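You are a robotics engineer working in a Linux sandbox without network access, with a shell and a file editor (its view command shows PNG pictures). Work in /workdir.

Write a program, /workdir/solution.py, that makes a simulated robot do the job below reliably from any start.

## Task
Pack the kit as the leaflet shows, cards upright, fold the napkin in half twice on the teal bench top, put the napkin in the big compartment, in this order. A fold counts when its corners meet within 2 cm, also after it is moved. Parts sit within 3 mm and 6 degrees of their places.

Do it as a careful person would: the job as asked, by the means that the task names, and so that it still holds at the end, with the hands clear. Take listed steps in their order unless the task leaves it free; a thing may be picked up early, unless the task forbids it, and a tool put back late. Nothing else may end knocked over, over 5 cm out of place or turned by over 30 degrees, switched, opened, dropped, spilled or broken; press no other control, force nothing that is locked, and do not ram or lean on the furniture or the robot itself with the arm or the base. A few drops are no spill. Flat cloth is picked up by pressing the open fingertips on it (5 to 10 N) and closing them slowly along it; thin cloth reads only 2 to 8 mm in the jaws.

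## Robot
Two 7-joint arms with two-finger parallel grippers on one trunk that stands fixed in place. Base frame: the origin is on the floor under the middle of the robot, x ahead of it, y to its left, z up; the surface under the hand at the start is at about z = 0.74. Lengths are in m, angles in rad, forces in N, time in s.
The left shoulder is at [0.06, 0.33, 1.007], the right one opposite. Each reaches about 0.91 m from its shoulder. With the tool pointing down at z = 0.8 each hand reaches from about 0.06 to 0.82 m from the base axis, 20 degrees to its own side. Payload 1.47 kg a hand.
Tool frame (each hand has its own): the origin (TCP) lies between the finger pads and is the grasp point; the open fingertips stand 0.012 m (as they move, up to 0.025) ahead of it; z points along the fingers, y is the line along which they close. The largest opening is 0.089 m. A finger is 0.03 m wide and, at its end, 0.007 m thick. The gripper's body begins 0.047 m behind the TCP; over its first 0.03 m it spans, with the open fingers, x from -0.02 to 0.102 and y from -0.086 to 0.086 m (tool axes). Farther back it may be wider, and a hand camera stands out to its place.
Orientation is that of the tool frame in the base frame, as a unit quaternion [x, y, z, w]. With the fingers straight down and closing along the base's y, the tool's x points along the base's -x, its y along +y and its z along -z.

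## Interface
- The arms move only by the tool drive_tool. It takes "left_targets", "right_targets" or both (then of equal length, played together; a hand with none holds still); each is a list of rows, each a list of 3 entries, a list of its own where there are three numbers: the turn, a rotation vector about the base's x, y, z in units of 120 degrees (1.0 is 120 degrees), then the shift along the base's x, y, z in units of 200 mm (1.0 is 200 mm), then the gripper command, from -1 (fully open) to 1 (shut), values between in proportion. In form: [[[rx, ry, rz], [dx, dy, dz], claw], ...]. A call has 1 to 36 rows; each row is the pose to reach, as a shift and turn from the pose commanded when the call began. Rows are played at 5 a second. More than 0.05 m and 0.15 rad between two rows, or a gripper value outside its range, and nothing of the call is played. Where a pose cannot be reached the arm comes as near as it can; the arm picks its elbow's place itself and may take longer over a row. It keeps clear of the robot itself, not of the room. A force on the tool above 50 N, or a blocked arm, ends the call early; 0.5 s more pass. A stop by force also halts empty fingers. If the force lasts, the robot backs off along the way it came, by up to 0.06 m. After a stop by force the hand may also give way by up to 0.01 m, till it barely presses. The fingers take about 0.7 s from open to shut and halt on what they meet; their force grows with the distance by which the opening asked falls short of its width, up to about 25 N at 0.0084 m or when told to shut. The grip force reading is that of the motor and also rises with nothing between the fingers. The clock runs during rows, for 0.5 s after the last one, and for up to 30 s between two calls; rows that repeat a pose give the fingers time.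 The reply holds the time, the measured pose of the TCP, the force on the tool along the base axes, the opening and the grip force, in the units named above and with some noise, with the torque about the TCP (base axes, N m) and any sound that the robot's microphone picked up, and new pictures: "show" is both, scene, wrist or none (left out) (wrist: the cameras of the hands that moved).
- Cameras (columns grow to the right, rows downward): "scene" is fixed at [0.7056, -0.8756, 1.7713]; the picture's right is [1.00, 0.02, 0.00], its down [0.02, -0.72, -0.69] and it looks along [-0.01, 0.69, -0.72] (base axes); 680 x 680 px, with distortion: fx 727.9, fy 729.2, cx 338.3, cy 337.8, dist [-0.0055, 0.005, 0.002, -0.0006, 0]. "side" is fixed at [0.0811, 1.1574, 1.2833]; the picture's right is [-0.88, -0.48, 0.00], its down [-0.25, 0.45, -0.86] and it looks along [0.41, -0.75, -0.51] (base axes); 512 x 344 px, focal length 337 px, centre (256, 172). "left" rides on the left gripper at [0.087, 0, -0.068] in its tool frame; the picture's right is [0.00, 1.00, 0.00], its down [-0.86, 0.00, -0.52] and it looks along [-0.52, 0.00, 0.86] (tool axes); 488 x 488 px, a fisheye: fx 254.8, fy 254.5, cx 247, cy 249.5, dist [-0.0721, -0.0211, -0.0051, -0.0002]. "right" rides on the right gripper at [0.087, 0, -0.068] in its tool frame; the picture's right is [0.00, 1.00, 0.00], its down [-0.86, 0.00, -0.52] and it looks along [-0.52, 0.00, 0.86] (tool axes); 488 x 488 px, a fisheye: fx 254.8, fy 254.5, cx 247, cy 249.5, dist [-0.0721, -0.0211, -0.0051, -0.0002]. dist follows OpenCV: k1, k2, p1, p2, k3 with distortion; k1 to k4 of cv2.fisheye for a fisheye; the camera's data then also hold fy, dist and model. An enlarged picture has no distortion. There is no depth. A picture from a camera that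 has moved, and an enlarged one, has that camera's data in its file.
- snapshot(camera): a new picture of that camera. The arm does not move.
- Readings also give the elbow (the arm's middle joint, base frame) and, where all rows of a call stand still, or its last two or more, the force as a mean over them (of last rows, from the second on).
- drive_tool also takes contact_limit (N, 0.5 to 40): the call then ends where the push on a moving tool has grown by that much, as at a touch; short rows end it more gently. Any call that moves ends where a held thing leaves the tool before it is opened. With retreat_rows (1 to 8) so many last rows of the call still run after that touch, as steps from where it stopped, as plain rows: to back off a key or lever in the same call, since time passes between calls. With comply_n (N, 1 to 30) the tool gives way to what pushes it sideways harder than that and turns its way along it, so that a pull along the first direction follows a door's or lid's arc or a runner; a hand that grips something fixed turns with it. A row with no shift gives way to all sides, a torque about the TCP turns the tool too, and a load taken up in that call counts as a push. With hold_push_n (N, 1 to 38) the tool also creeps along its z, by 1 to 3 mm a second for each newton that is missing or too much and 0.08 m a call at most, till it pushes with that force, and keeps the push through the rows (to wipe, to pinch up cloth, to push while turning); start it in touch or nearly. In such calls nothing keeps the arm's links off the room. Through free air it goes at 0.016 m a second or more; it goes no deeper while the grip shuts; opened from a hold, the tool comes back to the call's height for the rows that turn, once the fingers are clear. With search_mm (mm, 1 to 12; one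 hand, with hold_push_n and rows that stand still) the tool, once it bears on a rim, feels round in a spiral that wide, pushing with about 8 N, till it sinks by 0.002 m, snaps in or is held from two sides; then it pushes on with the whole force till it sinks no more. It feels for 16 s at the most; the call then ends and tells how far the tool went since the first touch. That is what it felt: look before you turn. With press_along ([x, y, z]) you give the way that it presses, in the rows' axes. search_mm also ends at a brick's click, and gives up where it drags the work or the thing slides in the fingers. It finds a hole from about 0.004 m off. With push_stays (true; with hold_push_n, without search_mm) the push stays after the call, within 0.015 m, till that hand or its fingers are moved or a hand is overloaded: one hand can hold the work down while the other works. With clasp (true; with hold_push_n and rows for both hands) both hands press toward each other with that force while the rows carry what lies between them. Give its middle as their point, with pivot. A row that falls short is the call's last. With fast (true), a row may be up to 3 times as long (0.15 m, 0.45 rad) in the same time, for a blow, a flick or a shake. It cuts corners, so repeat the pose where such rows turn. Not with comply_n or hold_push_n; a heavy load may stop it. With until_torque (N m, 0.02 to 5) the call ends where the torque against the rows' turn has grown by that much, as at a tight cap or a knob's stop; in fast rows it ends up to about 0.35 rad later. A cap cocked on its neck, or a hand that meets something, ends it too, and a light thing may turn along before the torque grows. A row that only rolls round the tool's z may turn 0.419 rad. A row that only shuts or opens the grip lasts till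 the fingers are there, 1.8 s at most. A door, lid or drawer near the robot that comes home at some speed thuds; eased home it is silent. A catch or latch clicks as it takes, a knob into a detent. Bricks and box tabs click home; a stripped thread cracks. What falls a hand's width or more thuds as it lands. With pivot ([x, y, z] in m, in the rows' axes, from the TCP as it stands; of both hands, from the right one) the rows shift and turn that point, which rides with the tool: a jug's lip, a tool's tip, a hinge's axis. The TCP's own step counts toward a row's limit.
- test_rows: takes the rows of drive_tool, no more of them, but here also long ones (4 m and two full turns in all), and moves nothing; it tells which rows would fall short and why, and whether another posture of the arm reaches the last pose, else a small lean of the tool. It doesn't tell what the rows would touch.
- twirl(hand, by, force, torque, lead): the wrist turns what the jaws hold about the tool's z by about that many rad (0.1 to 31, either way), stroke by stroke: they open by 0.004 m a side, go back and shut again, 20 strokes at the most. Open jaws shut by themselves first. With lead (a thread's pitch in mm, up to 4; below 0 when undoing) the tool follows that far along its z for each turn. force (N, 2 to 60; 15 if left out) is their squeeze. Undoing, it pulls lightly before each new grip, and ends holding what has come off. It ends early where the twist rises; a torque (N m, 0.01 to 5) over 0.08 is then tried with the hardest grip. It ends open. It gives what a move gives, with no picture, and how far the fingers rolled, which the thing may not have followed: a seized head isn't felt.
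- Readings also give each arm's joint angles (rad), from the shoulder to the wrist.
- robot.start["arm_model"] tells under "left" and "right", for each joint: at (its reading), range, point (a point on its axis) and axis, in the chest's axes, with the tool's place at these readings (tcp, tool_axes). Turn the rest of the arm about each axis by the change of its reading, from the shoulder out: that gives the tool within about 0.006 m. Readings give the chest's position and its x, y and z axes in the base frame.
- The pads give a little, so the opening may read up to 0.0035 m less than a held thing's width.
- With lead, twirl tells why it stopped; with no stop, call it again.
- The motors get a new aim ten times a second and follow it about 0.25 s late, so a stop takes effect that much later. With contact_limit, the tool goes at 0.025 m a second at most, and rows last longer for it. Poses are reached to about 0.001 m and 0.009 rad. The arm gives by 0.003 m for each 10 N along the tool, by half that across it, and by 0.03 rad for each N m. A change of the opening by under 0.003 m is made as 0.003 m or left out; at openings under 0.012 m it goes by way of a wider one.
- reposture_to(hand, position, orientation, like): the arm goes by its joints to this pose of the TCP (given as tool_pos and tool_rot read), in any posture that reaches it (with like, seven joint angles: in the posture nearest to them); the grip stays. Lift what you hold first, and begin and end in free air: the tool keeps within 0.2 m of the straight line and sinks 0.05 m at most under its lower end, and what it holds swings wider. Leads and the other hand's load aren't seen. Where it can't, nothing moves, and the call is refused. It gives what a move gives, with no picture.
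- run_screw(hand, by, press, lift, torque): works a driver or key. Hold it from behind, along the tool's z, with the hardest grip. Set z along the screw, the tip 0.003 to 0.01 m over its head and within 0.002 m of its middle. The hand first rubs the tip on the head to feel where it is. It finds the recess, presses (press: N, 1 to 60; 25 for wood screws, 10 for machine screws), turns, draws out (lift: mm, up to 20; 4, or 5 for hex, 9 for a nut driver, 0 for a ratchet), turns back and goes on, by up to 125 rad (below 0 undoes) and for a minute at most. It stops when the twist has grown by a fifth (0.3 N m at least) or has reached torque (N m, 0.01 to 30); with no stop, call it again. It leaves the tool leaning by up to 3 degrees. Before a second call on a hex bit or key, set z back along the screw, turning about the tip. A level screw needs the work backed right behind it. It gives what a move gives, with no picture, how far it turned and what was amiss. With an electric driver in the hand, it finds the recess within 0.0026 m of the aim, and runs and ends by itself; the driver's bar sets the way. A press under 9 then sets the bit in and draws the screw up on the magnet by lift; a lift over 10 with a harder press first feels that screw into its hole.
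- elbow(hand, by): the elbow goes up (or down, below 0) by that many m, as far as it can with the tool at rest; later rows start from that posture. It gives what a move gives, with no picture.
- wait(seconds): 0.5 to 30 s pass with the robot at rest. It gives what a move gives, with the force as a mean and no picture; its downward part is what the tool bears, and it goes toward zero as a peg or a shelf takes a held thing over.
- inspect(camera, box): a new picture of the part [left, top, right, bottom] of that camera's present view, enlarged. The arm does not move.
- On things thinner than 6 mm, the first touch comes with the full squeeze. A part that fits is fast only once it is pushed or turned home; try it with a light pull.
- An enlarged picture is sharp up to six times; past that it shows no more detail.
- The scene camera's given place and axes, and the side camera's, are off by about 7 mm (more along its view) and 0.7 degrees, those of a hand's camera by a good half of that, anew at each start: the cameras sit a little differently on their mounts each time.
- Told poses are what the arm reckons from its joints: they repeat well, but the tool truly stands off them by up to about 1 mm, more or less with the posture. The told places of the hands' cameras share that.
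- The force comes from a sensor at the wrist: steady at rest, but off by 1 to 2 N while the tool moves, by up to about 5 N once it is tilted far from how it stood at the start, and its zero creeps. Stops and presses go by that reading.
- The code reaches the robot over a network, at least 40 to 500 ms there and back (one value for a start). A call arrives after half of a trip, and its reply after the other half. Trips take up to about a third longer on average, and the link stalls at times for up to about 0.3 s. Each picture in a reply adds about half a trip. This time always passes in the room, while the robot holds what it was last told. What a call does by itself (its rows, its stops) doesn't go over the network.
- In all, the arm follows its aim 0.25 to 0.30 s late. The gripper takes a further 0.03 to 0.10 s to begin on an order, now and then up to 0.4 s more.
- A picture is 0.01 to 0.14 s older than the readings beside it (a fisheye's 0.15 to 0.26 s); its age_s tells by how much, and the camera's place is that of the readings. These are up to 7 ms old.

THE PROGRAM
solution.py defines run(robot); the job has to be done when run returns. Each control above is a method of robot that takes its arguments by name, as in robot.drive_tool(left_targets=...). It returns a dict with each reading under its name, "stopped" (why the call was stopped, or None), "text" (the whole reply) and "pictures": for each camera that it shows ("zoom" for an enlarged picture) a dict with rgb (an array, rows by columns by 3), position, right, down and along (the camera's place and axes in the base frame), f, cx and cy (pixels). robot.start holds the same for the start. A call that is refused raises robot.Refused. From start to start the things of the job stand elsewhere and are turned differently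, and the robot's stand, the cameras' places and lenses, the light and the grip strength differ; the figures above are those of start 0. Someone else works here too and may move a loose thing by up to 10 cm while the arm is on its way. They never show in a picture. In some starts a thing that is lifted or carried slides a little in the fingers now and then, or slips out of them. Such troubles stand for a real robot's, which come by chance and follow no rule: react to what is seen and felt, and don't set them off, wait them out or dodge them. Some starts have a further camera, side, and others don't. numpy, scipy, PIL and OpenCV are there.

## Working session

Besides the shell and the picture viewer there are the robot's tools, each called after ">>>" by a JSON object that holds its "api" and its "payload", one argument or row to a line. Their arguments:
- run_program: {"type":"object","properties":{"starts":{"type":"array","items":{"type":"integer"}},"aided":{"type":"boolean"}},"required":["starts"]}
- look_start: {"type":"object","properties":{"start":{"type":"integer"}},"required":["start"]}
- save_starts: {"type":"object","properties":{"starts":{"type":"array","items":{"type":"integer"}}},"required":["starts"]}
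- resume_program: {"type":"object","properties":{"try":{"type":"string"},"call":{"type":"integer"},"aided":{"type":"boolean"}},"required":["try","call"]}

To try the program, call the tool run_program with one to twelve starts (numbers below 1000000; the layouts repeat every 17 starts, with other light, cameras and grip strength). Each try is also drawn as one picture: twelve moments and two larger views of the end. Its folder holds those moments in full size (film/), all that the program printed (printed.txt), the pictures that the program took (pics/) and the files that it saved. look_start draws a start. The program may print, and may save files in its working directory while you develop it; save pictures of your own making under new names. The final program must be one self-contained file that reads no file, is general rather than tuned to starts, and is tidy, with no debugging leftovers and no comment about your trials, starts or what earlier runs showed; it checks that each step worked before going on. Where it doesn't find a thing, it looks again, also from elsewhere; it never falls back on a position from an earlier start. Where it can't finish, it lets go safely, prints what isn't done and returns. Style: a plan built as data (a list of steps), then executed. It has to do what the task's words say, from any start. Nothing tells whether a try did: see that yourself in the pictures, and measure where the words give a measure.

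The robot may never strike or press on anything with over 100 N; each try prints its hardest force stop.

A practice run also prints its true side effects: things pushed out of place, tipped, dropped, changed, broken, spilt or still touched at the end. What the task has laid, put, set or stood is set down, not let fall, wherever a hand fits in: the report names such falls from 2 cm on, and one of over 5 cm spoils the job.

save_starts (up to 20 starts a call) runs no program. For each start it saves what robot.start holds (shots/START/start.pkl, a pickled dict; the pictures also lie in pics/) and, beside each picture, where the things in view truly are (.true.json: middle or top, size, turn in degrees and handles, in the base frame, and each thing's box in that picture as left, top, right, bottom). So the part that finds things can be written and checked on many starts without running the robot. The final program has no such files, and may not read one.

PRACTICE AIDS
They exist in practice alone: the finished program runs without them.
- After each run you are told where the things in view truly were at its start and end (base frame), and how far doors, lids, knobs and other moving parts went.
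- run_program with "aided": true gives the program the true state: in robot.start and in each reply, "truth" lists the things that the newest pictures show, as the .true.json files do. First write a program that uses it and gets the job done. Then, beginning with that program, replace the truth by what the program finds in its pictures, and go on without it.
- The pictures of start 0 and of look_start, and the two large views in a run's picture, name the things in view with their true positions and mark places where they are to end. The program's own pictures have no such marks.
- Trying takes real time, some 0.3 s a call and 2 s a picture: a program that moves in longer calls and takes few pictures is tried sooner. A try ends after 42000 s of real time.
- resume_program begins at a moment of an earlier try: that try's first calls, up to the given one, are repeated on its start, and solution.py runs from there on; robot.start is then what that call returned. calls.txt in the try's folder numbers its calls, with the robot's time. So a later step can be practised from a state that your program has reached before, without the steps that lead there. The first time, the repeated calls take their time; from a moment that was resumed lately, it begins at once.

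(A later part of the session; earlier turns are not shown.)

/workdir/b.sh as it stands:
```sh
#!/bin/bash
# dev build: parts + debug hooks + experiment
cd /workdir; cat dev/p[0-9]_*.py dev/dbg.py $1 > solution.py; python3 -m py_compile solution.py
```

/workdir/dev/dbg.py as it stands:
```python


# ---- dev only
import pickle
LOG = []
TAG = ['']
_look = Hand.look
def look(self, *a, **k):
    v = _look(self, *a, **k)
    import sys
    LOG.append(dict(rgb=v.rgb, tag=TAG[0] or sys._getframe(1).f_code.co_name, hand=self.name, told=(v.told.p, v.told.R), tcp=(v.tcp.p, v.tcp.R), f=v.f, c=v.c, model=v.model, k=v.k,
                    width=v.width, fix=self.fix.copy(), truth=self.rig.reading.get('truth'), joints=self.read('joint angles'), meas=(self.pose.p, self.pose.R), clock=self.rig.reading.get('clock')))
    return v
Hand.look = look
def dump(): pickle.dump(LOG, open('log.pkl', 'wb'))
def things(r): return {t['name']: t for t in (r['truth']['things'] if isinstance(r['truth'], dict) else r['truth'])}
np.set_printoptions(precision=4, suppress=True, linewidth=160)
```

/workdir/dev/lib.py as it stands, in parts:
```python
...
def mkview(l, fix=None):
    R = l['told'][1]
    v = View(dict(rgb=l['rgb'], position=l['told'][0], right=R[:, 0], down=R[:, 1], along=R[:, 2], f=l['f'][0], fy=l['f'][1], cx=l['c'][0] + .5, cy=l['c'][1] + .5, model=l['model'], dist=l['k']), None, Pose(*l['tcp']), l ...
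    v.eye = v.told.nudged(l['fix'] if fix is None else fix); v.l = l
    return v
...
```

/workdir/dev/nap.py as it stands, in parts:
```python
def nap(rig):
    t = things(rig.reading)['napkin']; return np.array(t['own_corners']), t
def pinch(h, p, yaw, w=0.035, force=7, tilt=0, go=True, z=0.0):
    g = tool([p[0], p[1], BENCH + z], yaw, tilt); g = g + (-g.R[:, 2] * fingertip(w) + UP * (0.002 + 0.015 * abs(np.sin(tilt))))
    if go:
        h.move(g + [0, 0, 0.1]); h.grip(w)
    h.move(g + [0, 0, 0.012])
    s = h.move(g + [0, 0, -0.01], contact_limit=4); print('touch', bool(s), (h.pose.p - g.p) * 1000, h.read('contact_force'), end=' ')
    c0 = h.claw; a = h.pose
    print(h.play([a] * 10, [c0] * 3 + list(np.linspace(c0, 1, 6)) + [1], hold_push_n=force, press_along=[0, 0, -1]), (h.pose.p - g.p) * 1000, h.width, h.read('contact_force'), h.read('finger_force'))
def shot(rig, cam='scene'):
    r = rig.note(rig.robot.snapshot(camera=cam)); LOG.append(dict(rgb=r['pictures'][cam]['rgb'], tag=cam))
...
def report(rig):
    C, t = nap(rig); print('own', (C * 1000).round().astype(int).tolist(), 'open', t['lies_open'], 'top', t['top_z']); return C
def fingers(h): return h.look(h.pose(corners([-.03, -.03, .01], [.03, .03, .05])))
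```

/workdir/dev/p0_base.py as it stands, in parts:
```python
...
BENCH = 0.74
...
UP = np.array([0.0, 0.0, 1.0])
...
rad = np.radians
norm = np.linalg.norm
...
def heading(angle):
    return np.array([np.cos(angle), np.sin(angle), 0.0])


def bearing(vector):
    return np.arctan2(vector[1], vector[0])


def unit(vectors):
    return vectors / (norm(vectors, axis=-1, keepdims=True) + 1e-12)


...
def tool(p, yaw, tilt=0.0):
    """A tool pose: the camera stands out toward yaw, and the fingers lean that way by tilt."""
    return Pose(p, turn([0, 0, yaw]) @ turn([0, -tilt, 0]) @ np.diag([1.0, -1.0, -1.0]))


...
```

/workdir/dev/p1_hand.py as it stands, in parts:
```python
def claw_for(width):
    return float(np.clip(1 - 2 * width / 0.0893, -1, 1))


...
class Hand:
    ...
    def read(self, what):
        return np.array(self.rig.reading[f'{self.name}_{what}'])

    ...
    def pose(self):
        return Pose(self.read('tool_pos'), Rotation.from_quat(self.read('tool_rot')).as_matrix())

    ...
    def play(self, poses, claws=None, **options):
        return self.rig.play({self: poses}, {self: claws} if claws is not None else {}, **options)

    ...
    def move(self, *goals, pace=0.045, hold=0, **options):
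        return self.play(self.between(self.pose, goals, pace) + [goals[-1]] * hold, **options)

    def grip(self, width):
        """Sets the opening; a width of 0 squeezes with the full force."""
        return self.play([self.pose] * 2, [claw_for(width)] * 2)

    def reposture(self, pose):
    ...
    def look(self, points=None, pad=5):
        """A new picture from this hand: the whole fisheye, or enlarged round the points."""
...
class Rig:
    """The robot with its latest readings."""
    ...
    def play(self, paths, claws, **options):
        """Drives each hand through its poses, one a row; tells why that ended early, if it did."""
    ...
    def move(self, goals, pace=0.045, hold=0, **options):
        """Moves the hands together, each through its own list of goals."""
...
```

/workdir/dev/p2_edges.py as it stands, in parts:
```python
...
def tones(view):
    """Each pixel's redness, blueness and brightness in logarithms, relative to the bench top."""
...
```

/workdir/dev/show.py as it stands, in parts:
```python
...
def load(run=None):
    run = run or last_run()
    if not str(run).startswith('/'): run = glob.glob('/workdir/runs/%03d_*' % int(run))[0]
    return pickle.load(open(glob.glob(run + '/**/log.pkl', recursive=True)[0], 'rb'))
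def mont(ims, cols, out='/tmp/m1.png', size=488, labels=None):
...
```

>>> {"api": "run_program", "payload": {
  "starts": [0],
  "aided": true
}}

```text
start 0: the program ran to its end; ended at 57 s after 34 calls; force stops 0; side effects: none; picture: runs/010_start0/film.png
truly, at the start (base frame, m): gift box middle [0.646, 0.064, 0.758], turned -89.0 degrees; dill seed jar middle [0.852, -0.324, 0.773], turned 113.0 degrees; mustard seed jar middle [0.646, -0.213, 0.773], turned -30.0 degrees; chilli flake jar middle [0.744, -0.319, 0.773], turned -59.0 degrees; peppercorn jar middle [0.513, -0.295, 0.773], turned 111.0 degrees; garlic bulb middle [0.748, -0.182, 0.766], turned 120.0 degrees; salt pot middle [0.579, -0.267, 0.769], turned -10.0 degrees; vinegar bottle middle [0.74, -0.253, 0.793], turned 151.0 degrees; wooden tamper middle [0.379, -0.115, 0.785], turned -33.0 degrees; box divider middle [0.63, -0.123, 0.767], turned 0.0 degrees; gift card middle [0.8, -0.122, 0.773], turned 0.0 degrees; kit price ticket middle [0.899, -0.119, 0.769], turned -76.0 degrees; napkin middle [0.617, 0.405, 0.742], its own corners [[0.417, 0.49, 0.741], [0.532, 0.207, 0.741], [0.819, 0.317, 0.741], [0.699, 0.609, 0.741]], 93% lying open; teal bench top top [0.663, 0.19, 0.74], turned -90.0 degrees; big compartment top [0.59, 0.063, 0.746], turned -89.0 degrees; cup tread middle [0.538, -0.71, 0.746], turned -90.0 degrees
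truly, at the end (base frame, m): gift box middle [0.646, 0.064, 0.758], turned -89.0 degrees; dill seed jar middle [0.852, -0.324, 0.773], turned 113.0 degrees; mustard seed jar middle [0.646, -0.213, 0.773], turned -30.0 degrees; chilli flake jar middle [0.744, -0.319, 0.773], turned -59.0 degrees; peppercorn jar middle [0.513, -0.295, 0.773], turned 111.0 degrees; garlic bulb middle [0.748, -0.182, 0.766], turned 120.0 degrees; salt pot middle [0.579, -0.267, 0.769], turned -10.0 degrees; vinegar bottle middle [0.74, -0.253, 0.793], turned 151.0 degrees; wooden tamper middle [0.379, -0.115, 0.785], turned -33.0 degrees; box divider middle [0.63, -0.123, 0.767], turned 0.0 degrees; gift card middle [0.8, -0.122, 0.773], turned 0.0 degrees; kit price ticket middle [0.899, -0.119, 0.769], turned -76.0 degrees; napkin middle [0.479, 0.374, 0.742], its own corners [[0.524, 0.526, 0.744], [0.515, 0.22, 0.749], [0.552, 0.221, 0.741], [0.542, 0.538, 0.741]], 46% lying open; teal bench top top [0.663, 0.19, 0.74], turned -90.0 degrees; big compartment top [0.59, 0.063, 0.746], turned -89.0 degrees; divider rack middle [0.685, -0.123, 0.748], turned 0.0 degrees
own [[417, 490, 741], [532, 207, 741], [819, 317, 741], [699, 609, 741]] open 0.93 top 0.762
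out of reach: row 21 (row 21: the arm is stretched; short by 0.024 m and 0.087 rad)
None
touch True [ 0.2482  0.0716 -0.654 ] [0.2 0.4 1.3] None [ 0.6482  1.1716 -1.354 ] 0.0015 [-0.4  0.8  7.1] 24.9
touch True [0.1204 0.5562 0.6277] [-0.1 -0.1  0.3] None [1.8204 1.0562 0.0277] 0.002 [-0.1  0.2  7. ] 24.7
None
None
own [[270, 527, 789], [269, 233, 786], [555, 224, 741], [535, 538, 741]] open 0.85 top 0.813
None
None
None
None
own [[522, 527, 742], [523, 223, 745], [557, 224, 741], [542, 538, 741]] open 0.45 top 0.76
own [[524, 526, 744], [515, 220, 749], [552, 221, 741], [542, 538, 741]] open 0.46 top 0.755
```

```bash
cd /workdir; python3 dev/show.py - "range(20)" 4 400
```

```text
(no output)
```

View /tmp/m1.png

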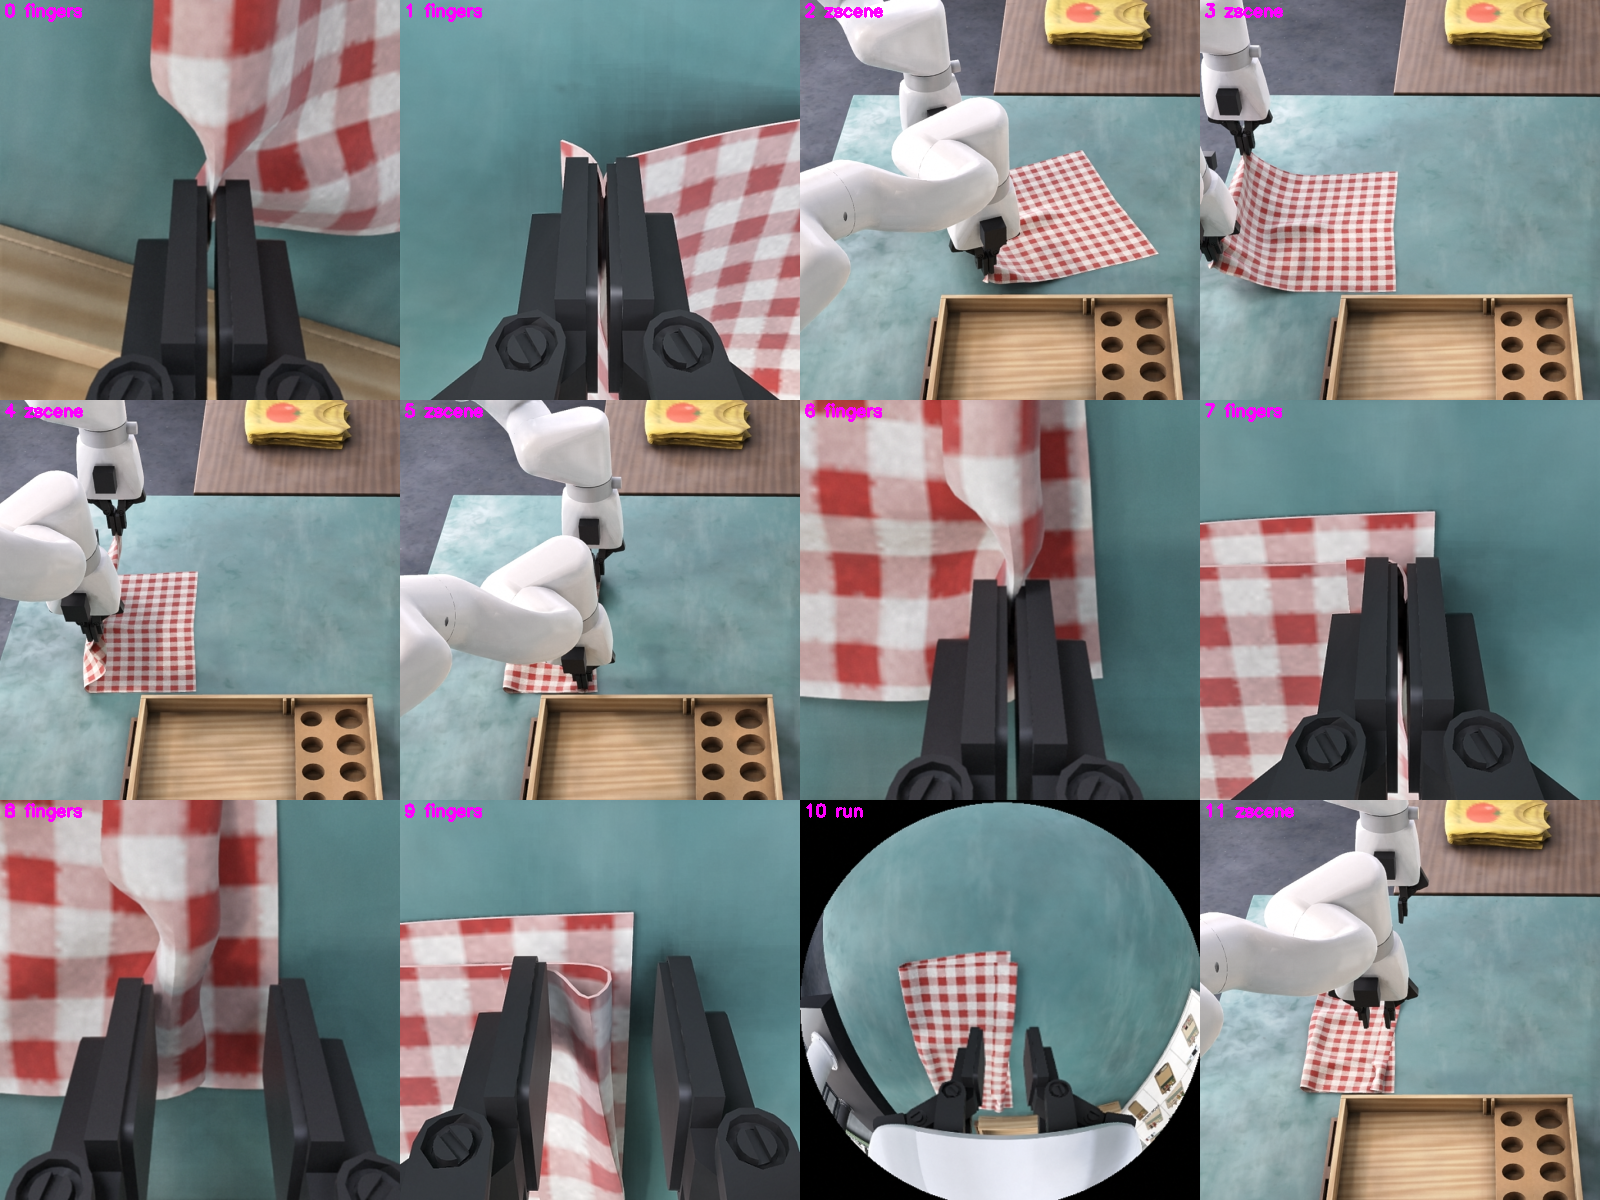

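```bash
cd /workdir && cat >> dev/nap.py <<'EOF'
def lay(rig, hands, way, length, z=0.004):
    g = {h: h.pose for h in hands}; z0 = min(p.p[2] for p in g.values()) - BENCH - 0.023
    legs = [(0.02, length - 0.012), (0.02 + 1.1 * (length - 0.012 - 0.02), 0.02), (0.02 + 1.1 * (length - 0.012) + 0.01, z)]
    return rig.move({h: [g[h] + (way * a + UP * (b - z0)) for a, b in legs] for h in hands}, pace=0.02)
def release(rig, hands, w=0.025):
    rig.play({h: [h.pose] * 3 for h in hands}, {h: [claw_for(w)] * 3 for h in hands})
    rig.move({h: [h.pose + [0, 0, 0.12]] for h in hands})
EOF
cat > dev/e4.py <<'EOF'
def run(robot):
    rig = Rig(robot); L, R = rig.left, rig.right; Z = [130, 150, 480, 500]
    for k in rig.hands: k.reposture(k.rest)
    C = report(rig)
    ml, mr = (C[0] + C[3]) / 2, (C[1] + C[2]) / 2
    e1 = unit(ml - mr); yaw = bearing(e1); e2 = heading(yaw - np.pi / 2)
    pl, pr = ml - 0.02 * e1, mr + 0.02 * e1
    print(rig.move({R: [tool([0.5, -0.1, 1.0], 0.7), tool([*pr[:2], 0.9], yaw)], L: [tool([0.5, 0.4, 1.0], 0.7), tool([*pl[:2], 0.9], yaw)]}))
    pinch(R, pr, yaw, 0.03); pinch(L, pl, yaw, 0.03)
    gl, gr = L.pose, R.pose
    print(rig.move({L: [gl + [0, 0, 0.03] + 0.012 * e1, gl + [0, 0, 0.175] + 0.012 * e1], R: [gr + [0, 0, 0.03], gr + [0, 0, 0.175]]}, pace=0.03, hold=2), L.read('contact_force')); shot(rig, 'side'); report(rig); R.look()
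    print(lay(rig, rig.hands, -e2, 0.157)); report(rig)
    release(rig, rig.hands); R.move(R.rest); L.look(); C = report(rig); shot(rig, 'side')
    e1 = unit(C[0] + C[3] - C[1] - C[2]); yaw = bearing(e1) - np.pi / 2; e2 = heading(yaw)
    p = C.mean(0) - 0.078 * e2
    L.move(tool([*p[:2], 0.9], yaw)); pinch(L, p, yaw, 0.04, 8)
    L.move(L.pose + [0, 0, 0.175], pace=0.025, hold=2); shot(rig, 'side'); report(rig); L.look()
    print(lay(rig, [L], e1, 0.157)); report(rig); fingers(L)
    release(rig, [L]); L.move(L.pose + (-0.06 * e1 + 0.03 * UP)); L.look(); C = report(rig); shot(rig, 'side')
    dump()
EOF
cat dev/nap.py dev/e4.py > /tmp/e.py; ./b.sh /tmp/e.py; ls shots/*/pics/*side.png
```

```text
shots/0/pics/000_side.png
shots/1/pics/000_side.png
shots/10/pics/000_side.png
shots/11/pics/000_side.png
shots/12/pics/000_side.png
shots/13/pics/000_side.png
shots/14/pics/000_side.png
shots/15/pics/000_side.png
shots/16/pics/000_side.png
shots/2/pics/000_side.png
shots/3/pics/000_side.png
shots/4/pics/000_side.png
shots/5/pics/000_side.png
shots/6/pics/000_side.png
shots/7/pics/000_side.png
shots/8/pics/000_side.png
shots/9/pics/000_side.png
```

>>> {"api": "run_program", "payload": {
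  "starts": [4],
  "aided": true
}}

```text
start 4: the program ran to its end; ended at 86 s after 38 calls; force stops 0; side effects: none; picture: runs/011_start4/film.png
truly, at the start (base frame, m): gift box middle [0.631, -0.161, 0.758], turned -90.0 degrees; dill seed jar middle [0.597, -0.43, 0.773], turned 55.0 degrees; mustard seed jar middle [0.303, -0.295, 0.773], turned -2.0 degrees; chilli flake jar middle [0.916, -0.206, 0.773], turned -141.0 degrees; peppercorn jar middle [0.402, -0.322, 0.773], turned 72.0 degrees; garlic bulb middle [0.419, -0.427, 0.766], turned -168.0 degrees; salt pot middle [0.703, -0.442, 0.769], turned 52.0 degrees; vinegar bottle middle [0.656, -0.549, 0.793], turned -92.0 degrees; wooden tamper middle [0.495, -0.56, 0.785], turned 176.0 degrees; box divider middle [0.576, -0.321, 0.767], turned 1.0 degrees; gift card middle [0.746, -0.319, 0.773], turned 1.0 degrees; kit price ticket middle [0.822, -0.39, 0.769], turned -72.0 degrees; napkin middle [0.563, 0.199, 0.742], its own corners [[0.405, 0.349, 0.741], [0.414, 0.043, 0.741], [0.721, 0.045, 0.741], [0.712, 0.36, 0.741]], 92% lying open; teal bench top top [0.613, -0.01, 0.74], turned -90.0 degrees; big compartment top [0.575, -0.161, 0.746], turned -90.0 degrees; divider rack middle [0.631, -0.321, 0.748], turned 1.0 degrees
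truly, at the end (base frame, m): gift box middle [0.631, -0.161, 0.758], turned -90.0 degrees; dill seed jar middle [0.597, -0.43, 0.773], turned 55.0 degrees; mustard seed jar middle [0.303, -0.295, 0.773], turned -2.0 degrees; chilli flake jar middle [0.916, -0.206, 0.773], turned -141.0 degrees; peppercorn jar middle [0.402, -0.322, 0.773], turned 72.0 degrees; garlic bulb middle [0.419, -0.427, 0.766], turned -168.0 degrees; salt pot middle [0.703, -0.442, 0.769], turned 52.0 degrees; vinegar bottle middle [0.656, -0.549, 0.793], turned -92.0 degrees; wooden tamper middle [0.495, -0.56, 0.785], turned 176.0 degrees; box divider middle [0.576, -0.321, 0.767], turned 1.0 degrees; gift card middle [0.746, -0.319, 0.773], turned 1.0 degrees; kit price ticket middle [0.822, -0.39, 0.769], turned -72.0 degrees; napkin middle [0.433, 0.326, 0.75], its own corners [[0.498, 0.264, 0.741], [0.511, 0.275, 0.741], [0.521, 0.282, 0.741], [0.486, 0.266, 0.741]], 21% lying open; teal bench top top [0.613, -0.01, 0.74], turned -90.0 degrees; big compartment top [0.575, -0.161, 0.746], turned -90.0 degrees; divider rack middle [0.631, -0.321, 0.748], turned 1.0 degrees
own [[405, 349, 741], [414, 43, 741], [721, 45, 741], [712, 360, 741]] open 0.92 top 0.762
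None
touch True [ 0.1795 -1.1916  0.5277] [ 0.  -0.1  1. ] None [1.3795 1.1084 0.1277] 0.0021 [-0.8 -0.8  7.9] 27.3
touch True [ 0.5205 -0.4084  0.4277] [ 0.1 -0.1  0.4] None [ 1.8205 -0.4084 -0.2723] 0.0021 [ 0.  -0.1  7.4] 27.9
None [-0.1 -0.1 -0.5]
own [[557, 363, 766], [575, 50, 771], [575, 46, 771], [566, 362, 765]] open 0.11 top 0.928
None
own [[512, 368, 741], [520, 49, 741], [526, 46, 742], [514, 364, 741]] open 0.48 top 0.76
own [[517, 365, 741], [520, 49, 741], [526, 46, 742], [520, 362, 741]] open 0.5 top 0.755
touch True [-0.0579  0.7106  0.3167] [-0.3  0.2  1.4] None [ 2.1421 -0.5894  1.8167] 0.0076 [-1.1 -0.2  9.6] 9.5
own [[481, 210, 748], [483, 204, 749], [488, 209, 753], [472, 212, 752]] open 0.08 top 0.926
None
own [[494, 267, 741], [508, 274, 741], [520, 285, 741], [483, 269, 741]] open 0.19 top 0.772
own [[498, 264, 741], [511, 275, 741], [521, 282, 741], [486, 266, 741]] open 0.21 top 0.774
```

```bash
cd /workdir; python3 dev/show.py - "range(20)" 3 512
```

```text
(no output)
```

View /tmp/m1.png

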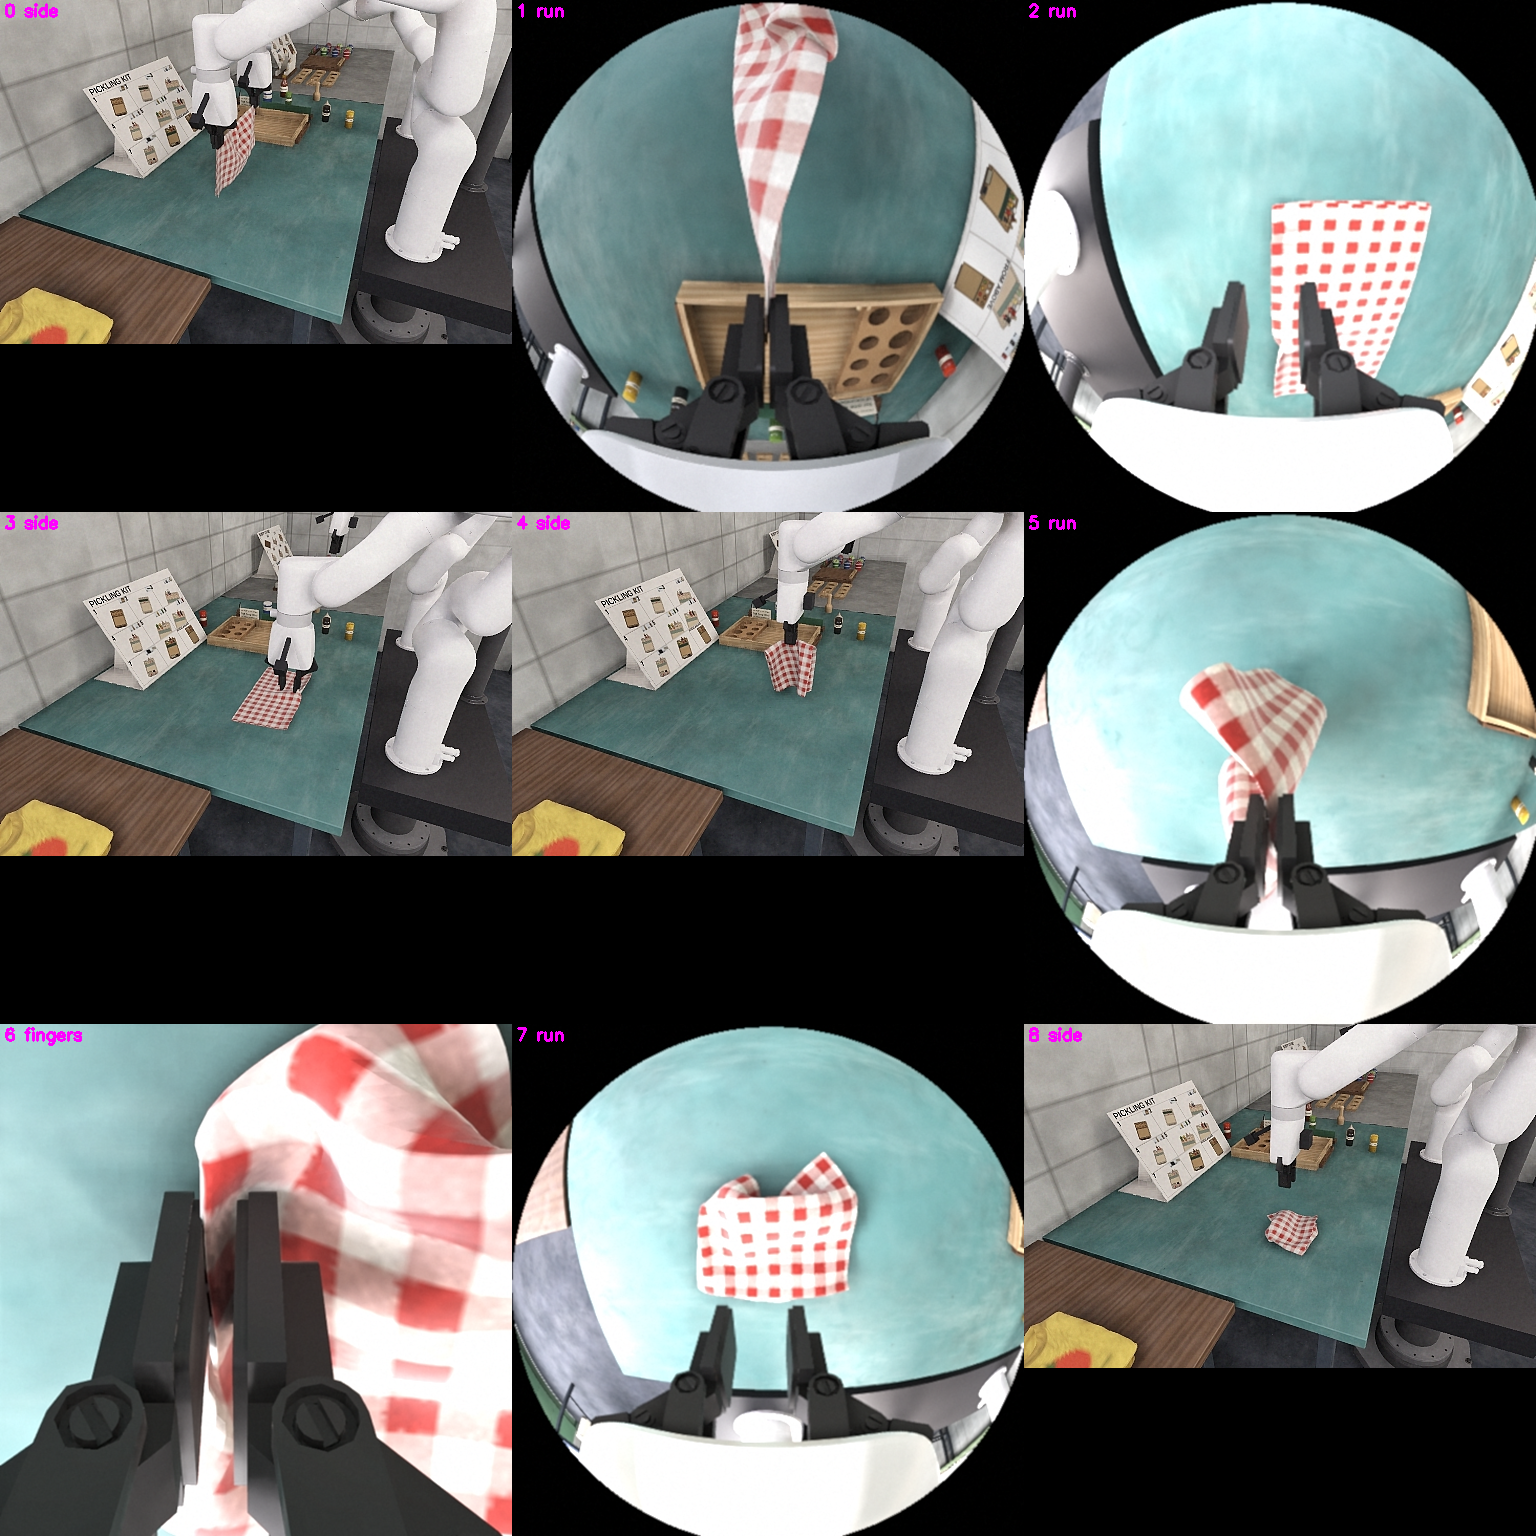

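```bash
cd /workdir
cat > dev/e5.py <<'EOF'
def run(robot):
    rig = Rig(robot); L, R = rig.left, rig.right
    print(np.degrees(R.arm.limits).round().tolist())
    for k in rig.hands: k.reposture(k.rest)
    def pair(c, a, d, tl, tr):
        e = heading(rad(a)); return {L: tool(c + e * d / 2, rad(a), -rad(tl)), R: tool(c - e * d / 2, rad(a + 180), -rad(tr))}
    c = np.array([0.43, 0.30, 0.83])
    for a in (110, 90):
        P = pair(c + [0, 0, .1], a, 0.3, 5, 5)
        print(rig.move({L: [L.pose, P[L]], R: [tool([0.45, -0.1, 1], -0.6), P[R]]})); R.grip(0.04); L.grip(0.04)
        print(np.degrees(R.read('joint angles')).round(), np.degrees(L.read('joint angles')).round())
        for tl, tr in ((0, 0), (4, 4), (8, 8), (12, 12), (0, 12)):
            P0 = pair(c, a, 0.26, tl, tr); s = rig.move({h: [P0[h]] for h in P0})
            P = pair(c, a, 0.10, tl, tr); s = rig.move({h: [P[h]] for h in P}, pace=0.004)
            print(a, tl, tr, round(norm(L.pose.p - R.pose.p), 3), s)
            if tl == 8: shot(rig, 'side'); shot(rig)
    dump()
EOF
cat dev/nap.py dev/e5.py > /tmp/e.py; ./b.sh /tmp/e.py
```

```text
(no output)
```

>>> {"api": "run_program", "payload": {
  "starts": [0]
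}}

```text
start 0: the program ran to its end; ended at 96 s after 32 calls; force stops 0; side effects: none; picture: runs/012_start0/film.png
truly, at the start (base frame, m): gift box middle [0.646, 0.064, 0.758], turned -89.0 degrees; dill seed jar middle [0.852, -0.324, 0.773], turned 113.0 degrees; mustard seed jar middle [0.646, -0.213, 0.773], turned -30.0 degrees; chilli flake jar middle [0.744, -0.319, 0.773], turned -59.0 degrees; peppercorn jar middle [0.513, -0.295, 0.773], turned 111.0 degrees; garlic bulb middle [0.748, -0.182, 0.766], turned 120.0 degrees; salt pot middle [0.579, -0.267, 0.769], turned -10.0 degrees; vinegar bottle middle [0.74, -0.253, 0.793], turned 151.0 degrees; wooden tamper middle [0.379, -0.115, 0.785], turned -33.0 degrees; box divider middle [0.63, -0.123, 0.767], turned 0.0 degrees; gift card middle [0.8, -0.122, 0.773], turned 0.0 degrees; kit price ticket middle [0.899, -0.119, 0.769], turned -76.0 degrees; napkin middle [0.617, 0.405, 0.742], its own corners [[0.417, 0.49, 0.741], [0.532, 0.207, 0.741], [0.819, 0.317, 0.741], [0.699, 0.609, 0.741]], 93% lying open; teal bench top top [0.663, 0.19, 0.74], turned -90.0 degrees; big compartment top [0.59, 0.063, 0.746], turned -89.0 degrees; cup tread middle [0.538, -0.71, 0.746], turned -90.0 degrees
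truly, at the end (base frame, m): gift box middle [0.646, 0.064, 0.758], turned -89.0 degrees; dill seed jar middle [0.852, -0.324, 0.773], turned 113.0 degrees; mustard seed jar middle [0.646, -0.213, 0.773], turned -30.0 degrees; chilli flake jar middle [0.744, -0.319, 0.773], turned -59.0 degrees; peppercorn jar middle [0.513, -0.295, 0.773], turned 111.0 degrees; garlic bulb middle [0.748, -0.182, 0.766], turned 120.0 degrees; salt pot middle [0.579, -0.267, 0.769], turned -10.0 degrees; vinegar bottle middle [0.74, -0.253, 0.793], turned 151.0 degrees; wooden tamper middle [0.379, -0.115, 0.785], turned -33.0 degrees; box divider middle [0.63, -0.123, 0.767], turned 0.0 degrees; gift card middle [0.8, -0.122, 0.773], turned 0.0 degrees; kit price ticket middle [0.899, -0.119, 0.769], turned -76.0 degrees; napkin middle [0.617, 0.405, 0.742], its own corners [[0.417, 0.49, 0.741], [0.532, 0.207, 0.741], [0.819, 0.317, 0.741], [0.699, 0.609, 0.741]], 93% lying open; teal bench top top [0.663, 0.19, 0.74], turned -90.0 degrees; big compartment top [0.59, 0.063, 0.746], turned -89.0 degrees
[[-175.0, 175.0], [-116.0, 118.0], [-175.0, 175.0], [-3.0, 181.0], [-175.0, 175.0], [-95.0, 178.0], [-175.0, 175.0]]
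None
[ 25.  39.  34.  75. -18.  69. 128.] [-34. -24.  11. 146.  11.  58.  80.]
110 0 0 0.108 None
110 4 4 0.1 None
110 8 8 0.1 None
110 12 12 0.1 None
110 0 12 0.099 None
None
[ 19.  32.  42.  90. -20.  63. 154.] [-33. -12.  12. 135.   9.  58.  64.]
90 0 0 0.107 None
90 4 4 0.1 None
90 8 8 0.101 None
90 12 12 0.099 None
90 0 12 0.102 None
```

```bash
cd /workdir; python3 dev/show.py - "range(2)" 2 680
```

```text
(no output)
```

View /tmp/m1.png

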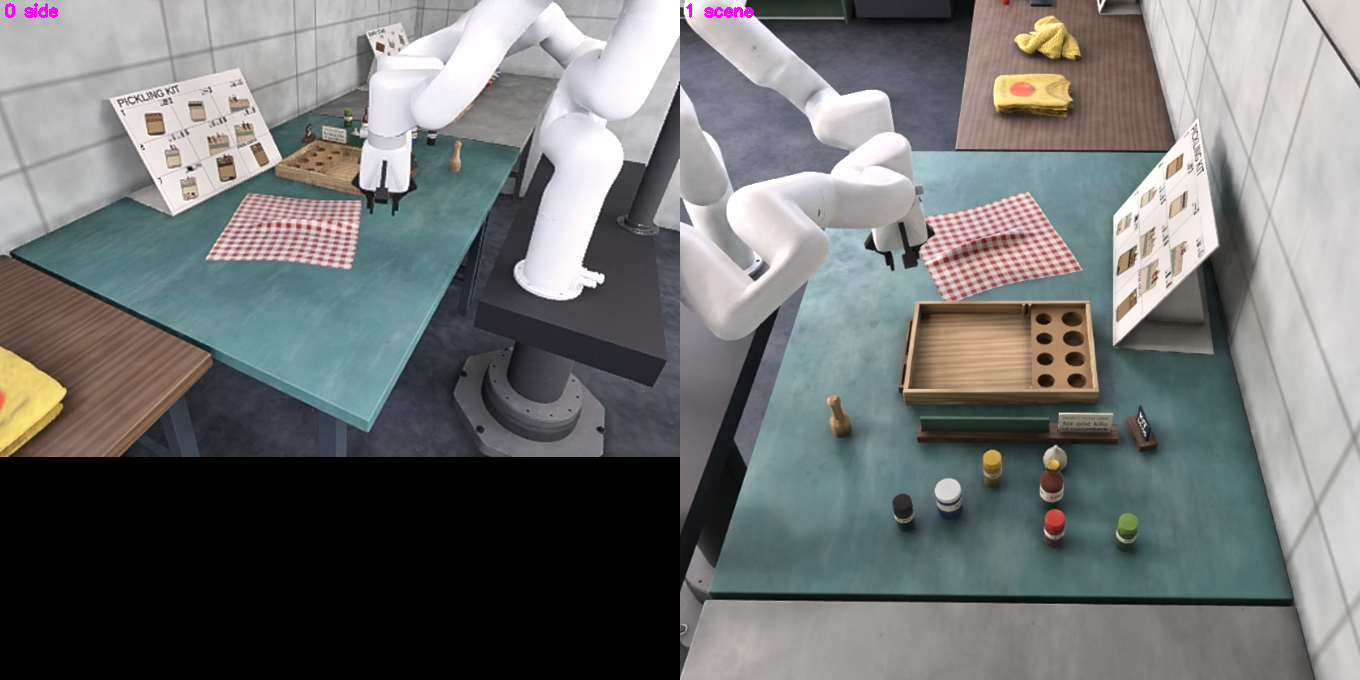

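```bash
cd /workdir
cat > /tmp/a.py <<'EOF'
exec(open('/workdir/dev/lib.py').read())
ims=[]
V=[mkview([l for l in load(f'/workdir/runs/006_start{s}') if l['tag']=='napkin'][0]) for s in (0,2,3,4,5,8)]+[mkview(load(11)[k]) for k in (2,7)]
for v in V:
    t=tones(v)
    ims += [v.rgb, np.clip(128+t[...,0]*300,0,255), np.clip(128+t[...,1]*500,0,255)]
mont(ims,6,size=330)
EOF
python3 /tmp/a.py
```

```text
(no output)
```

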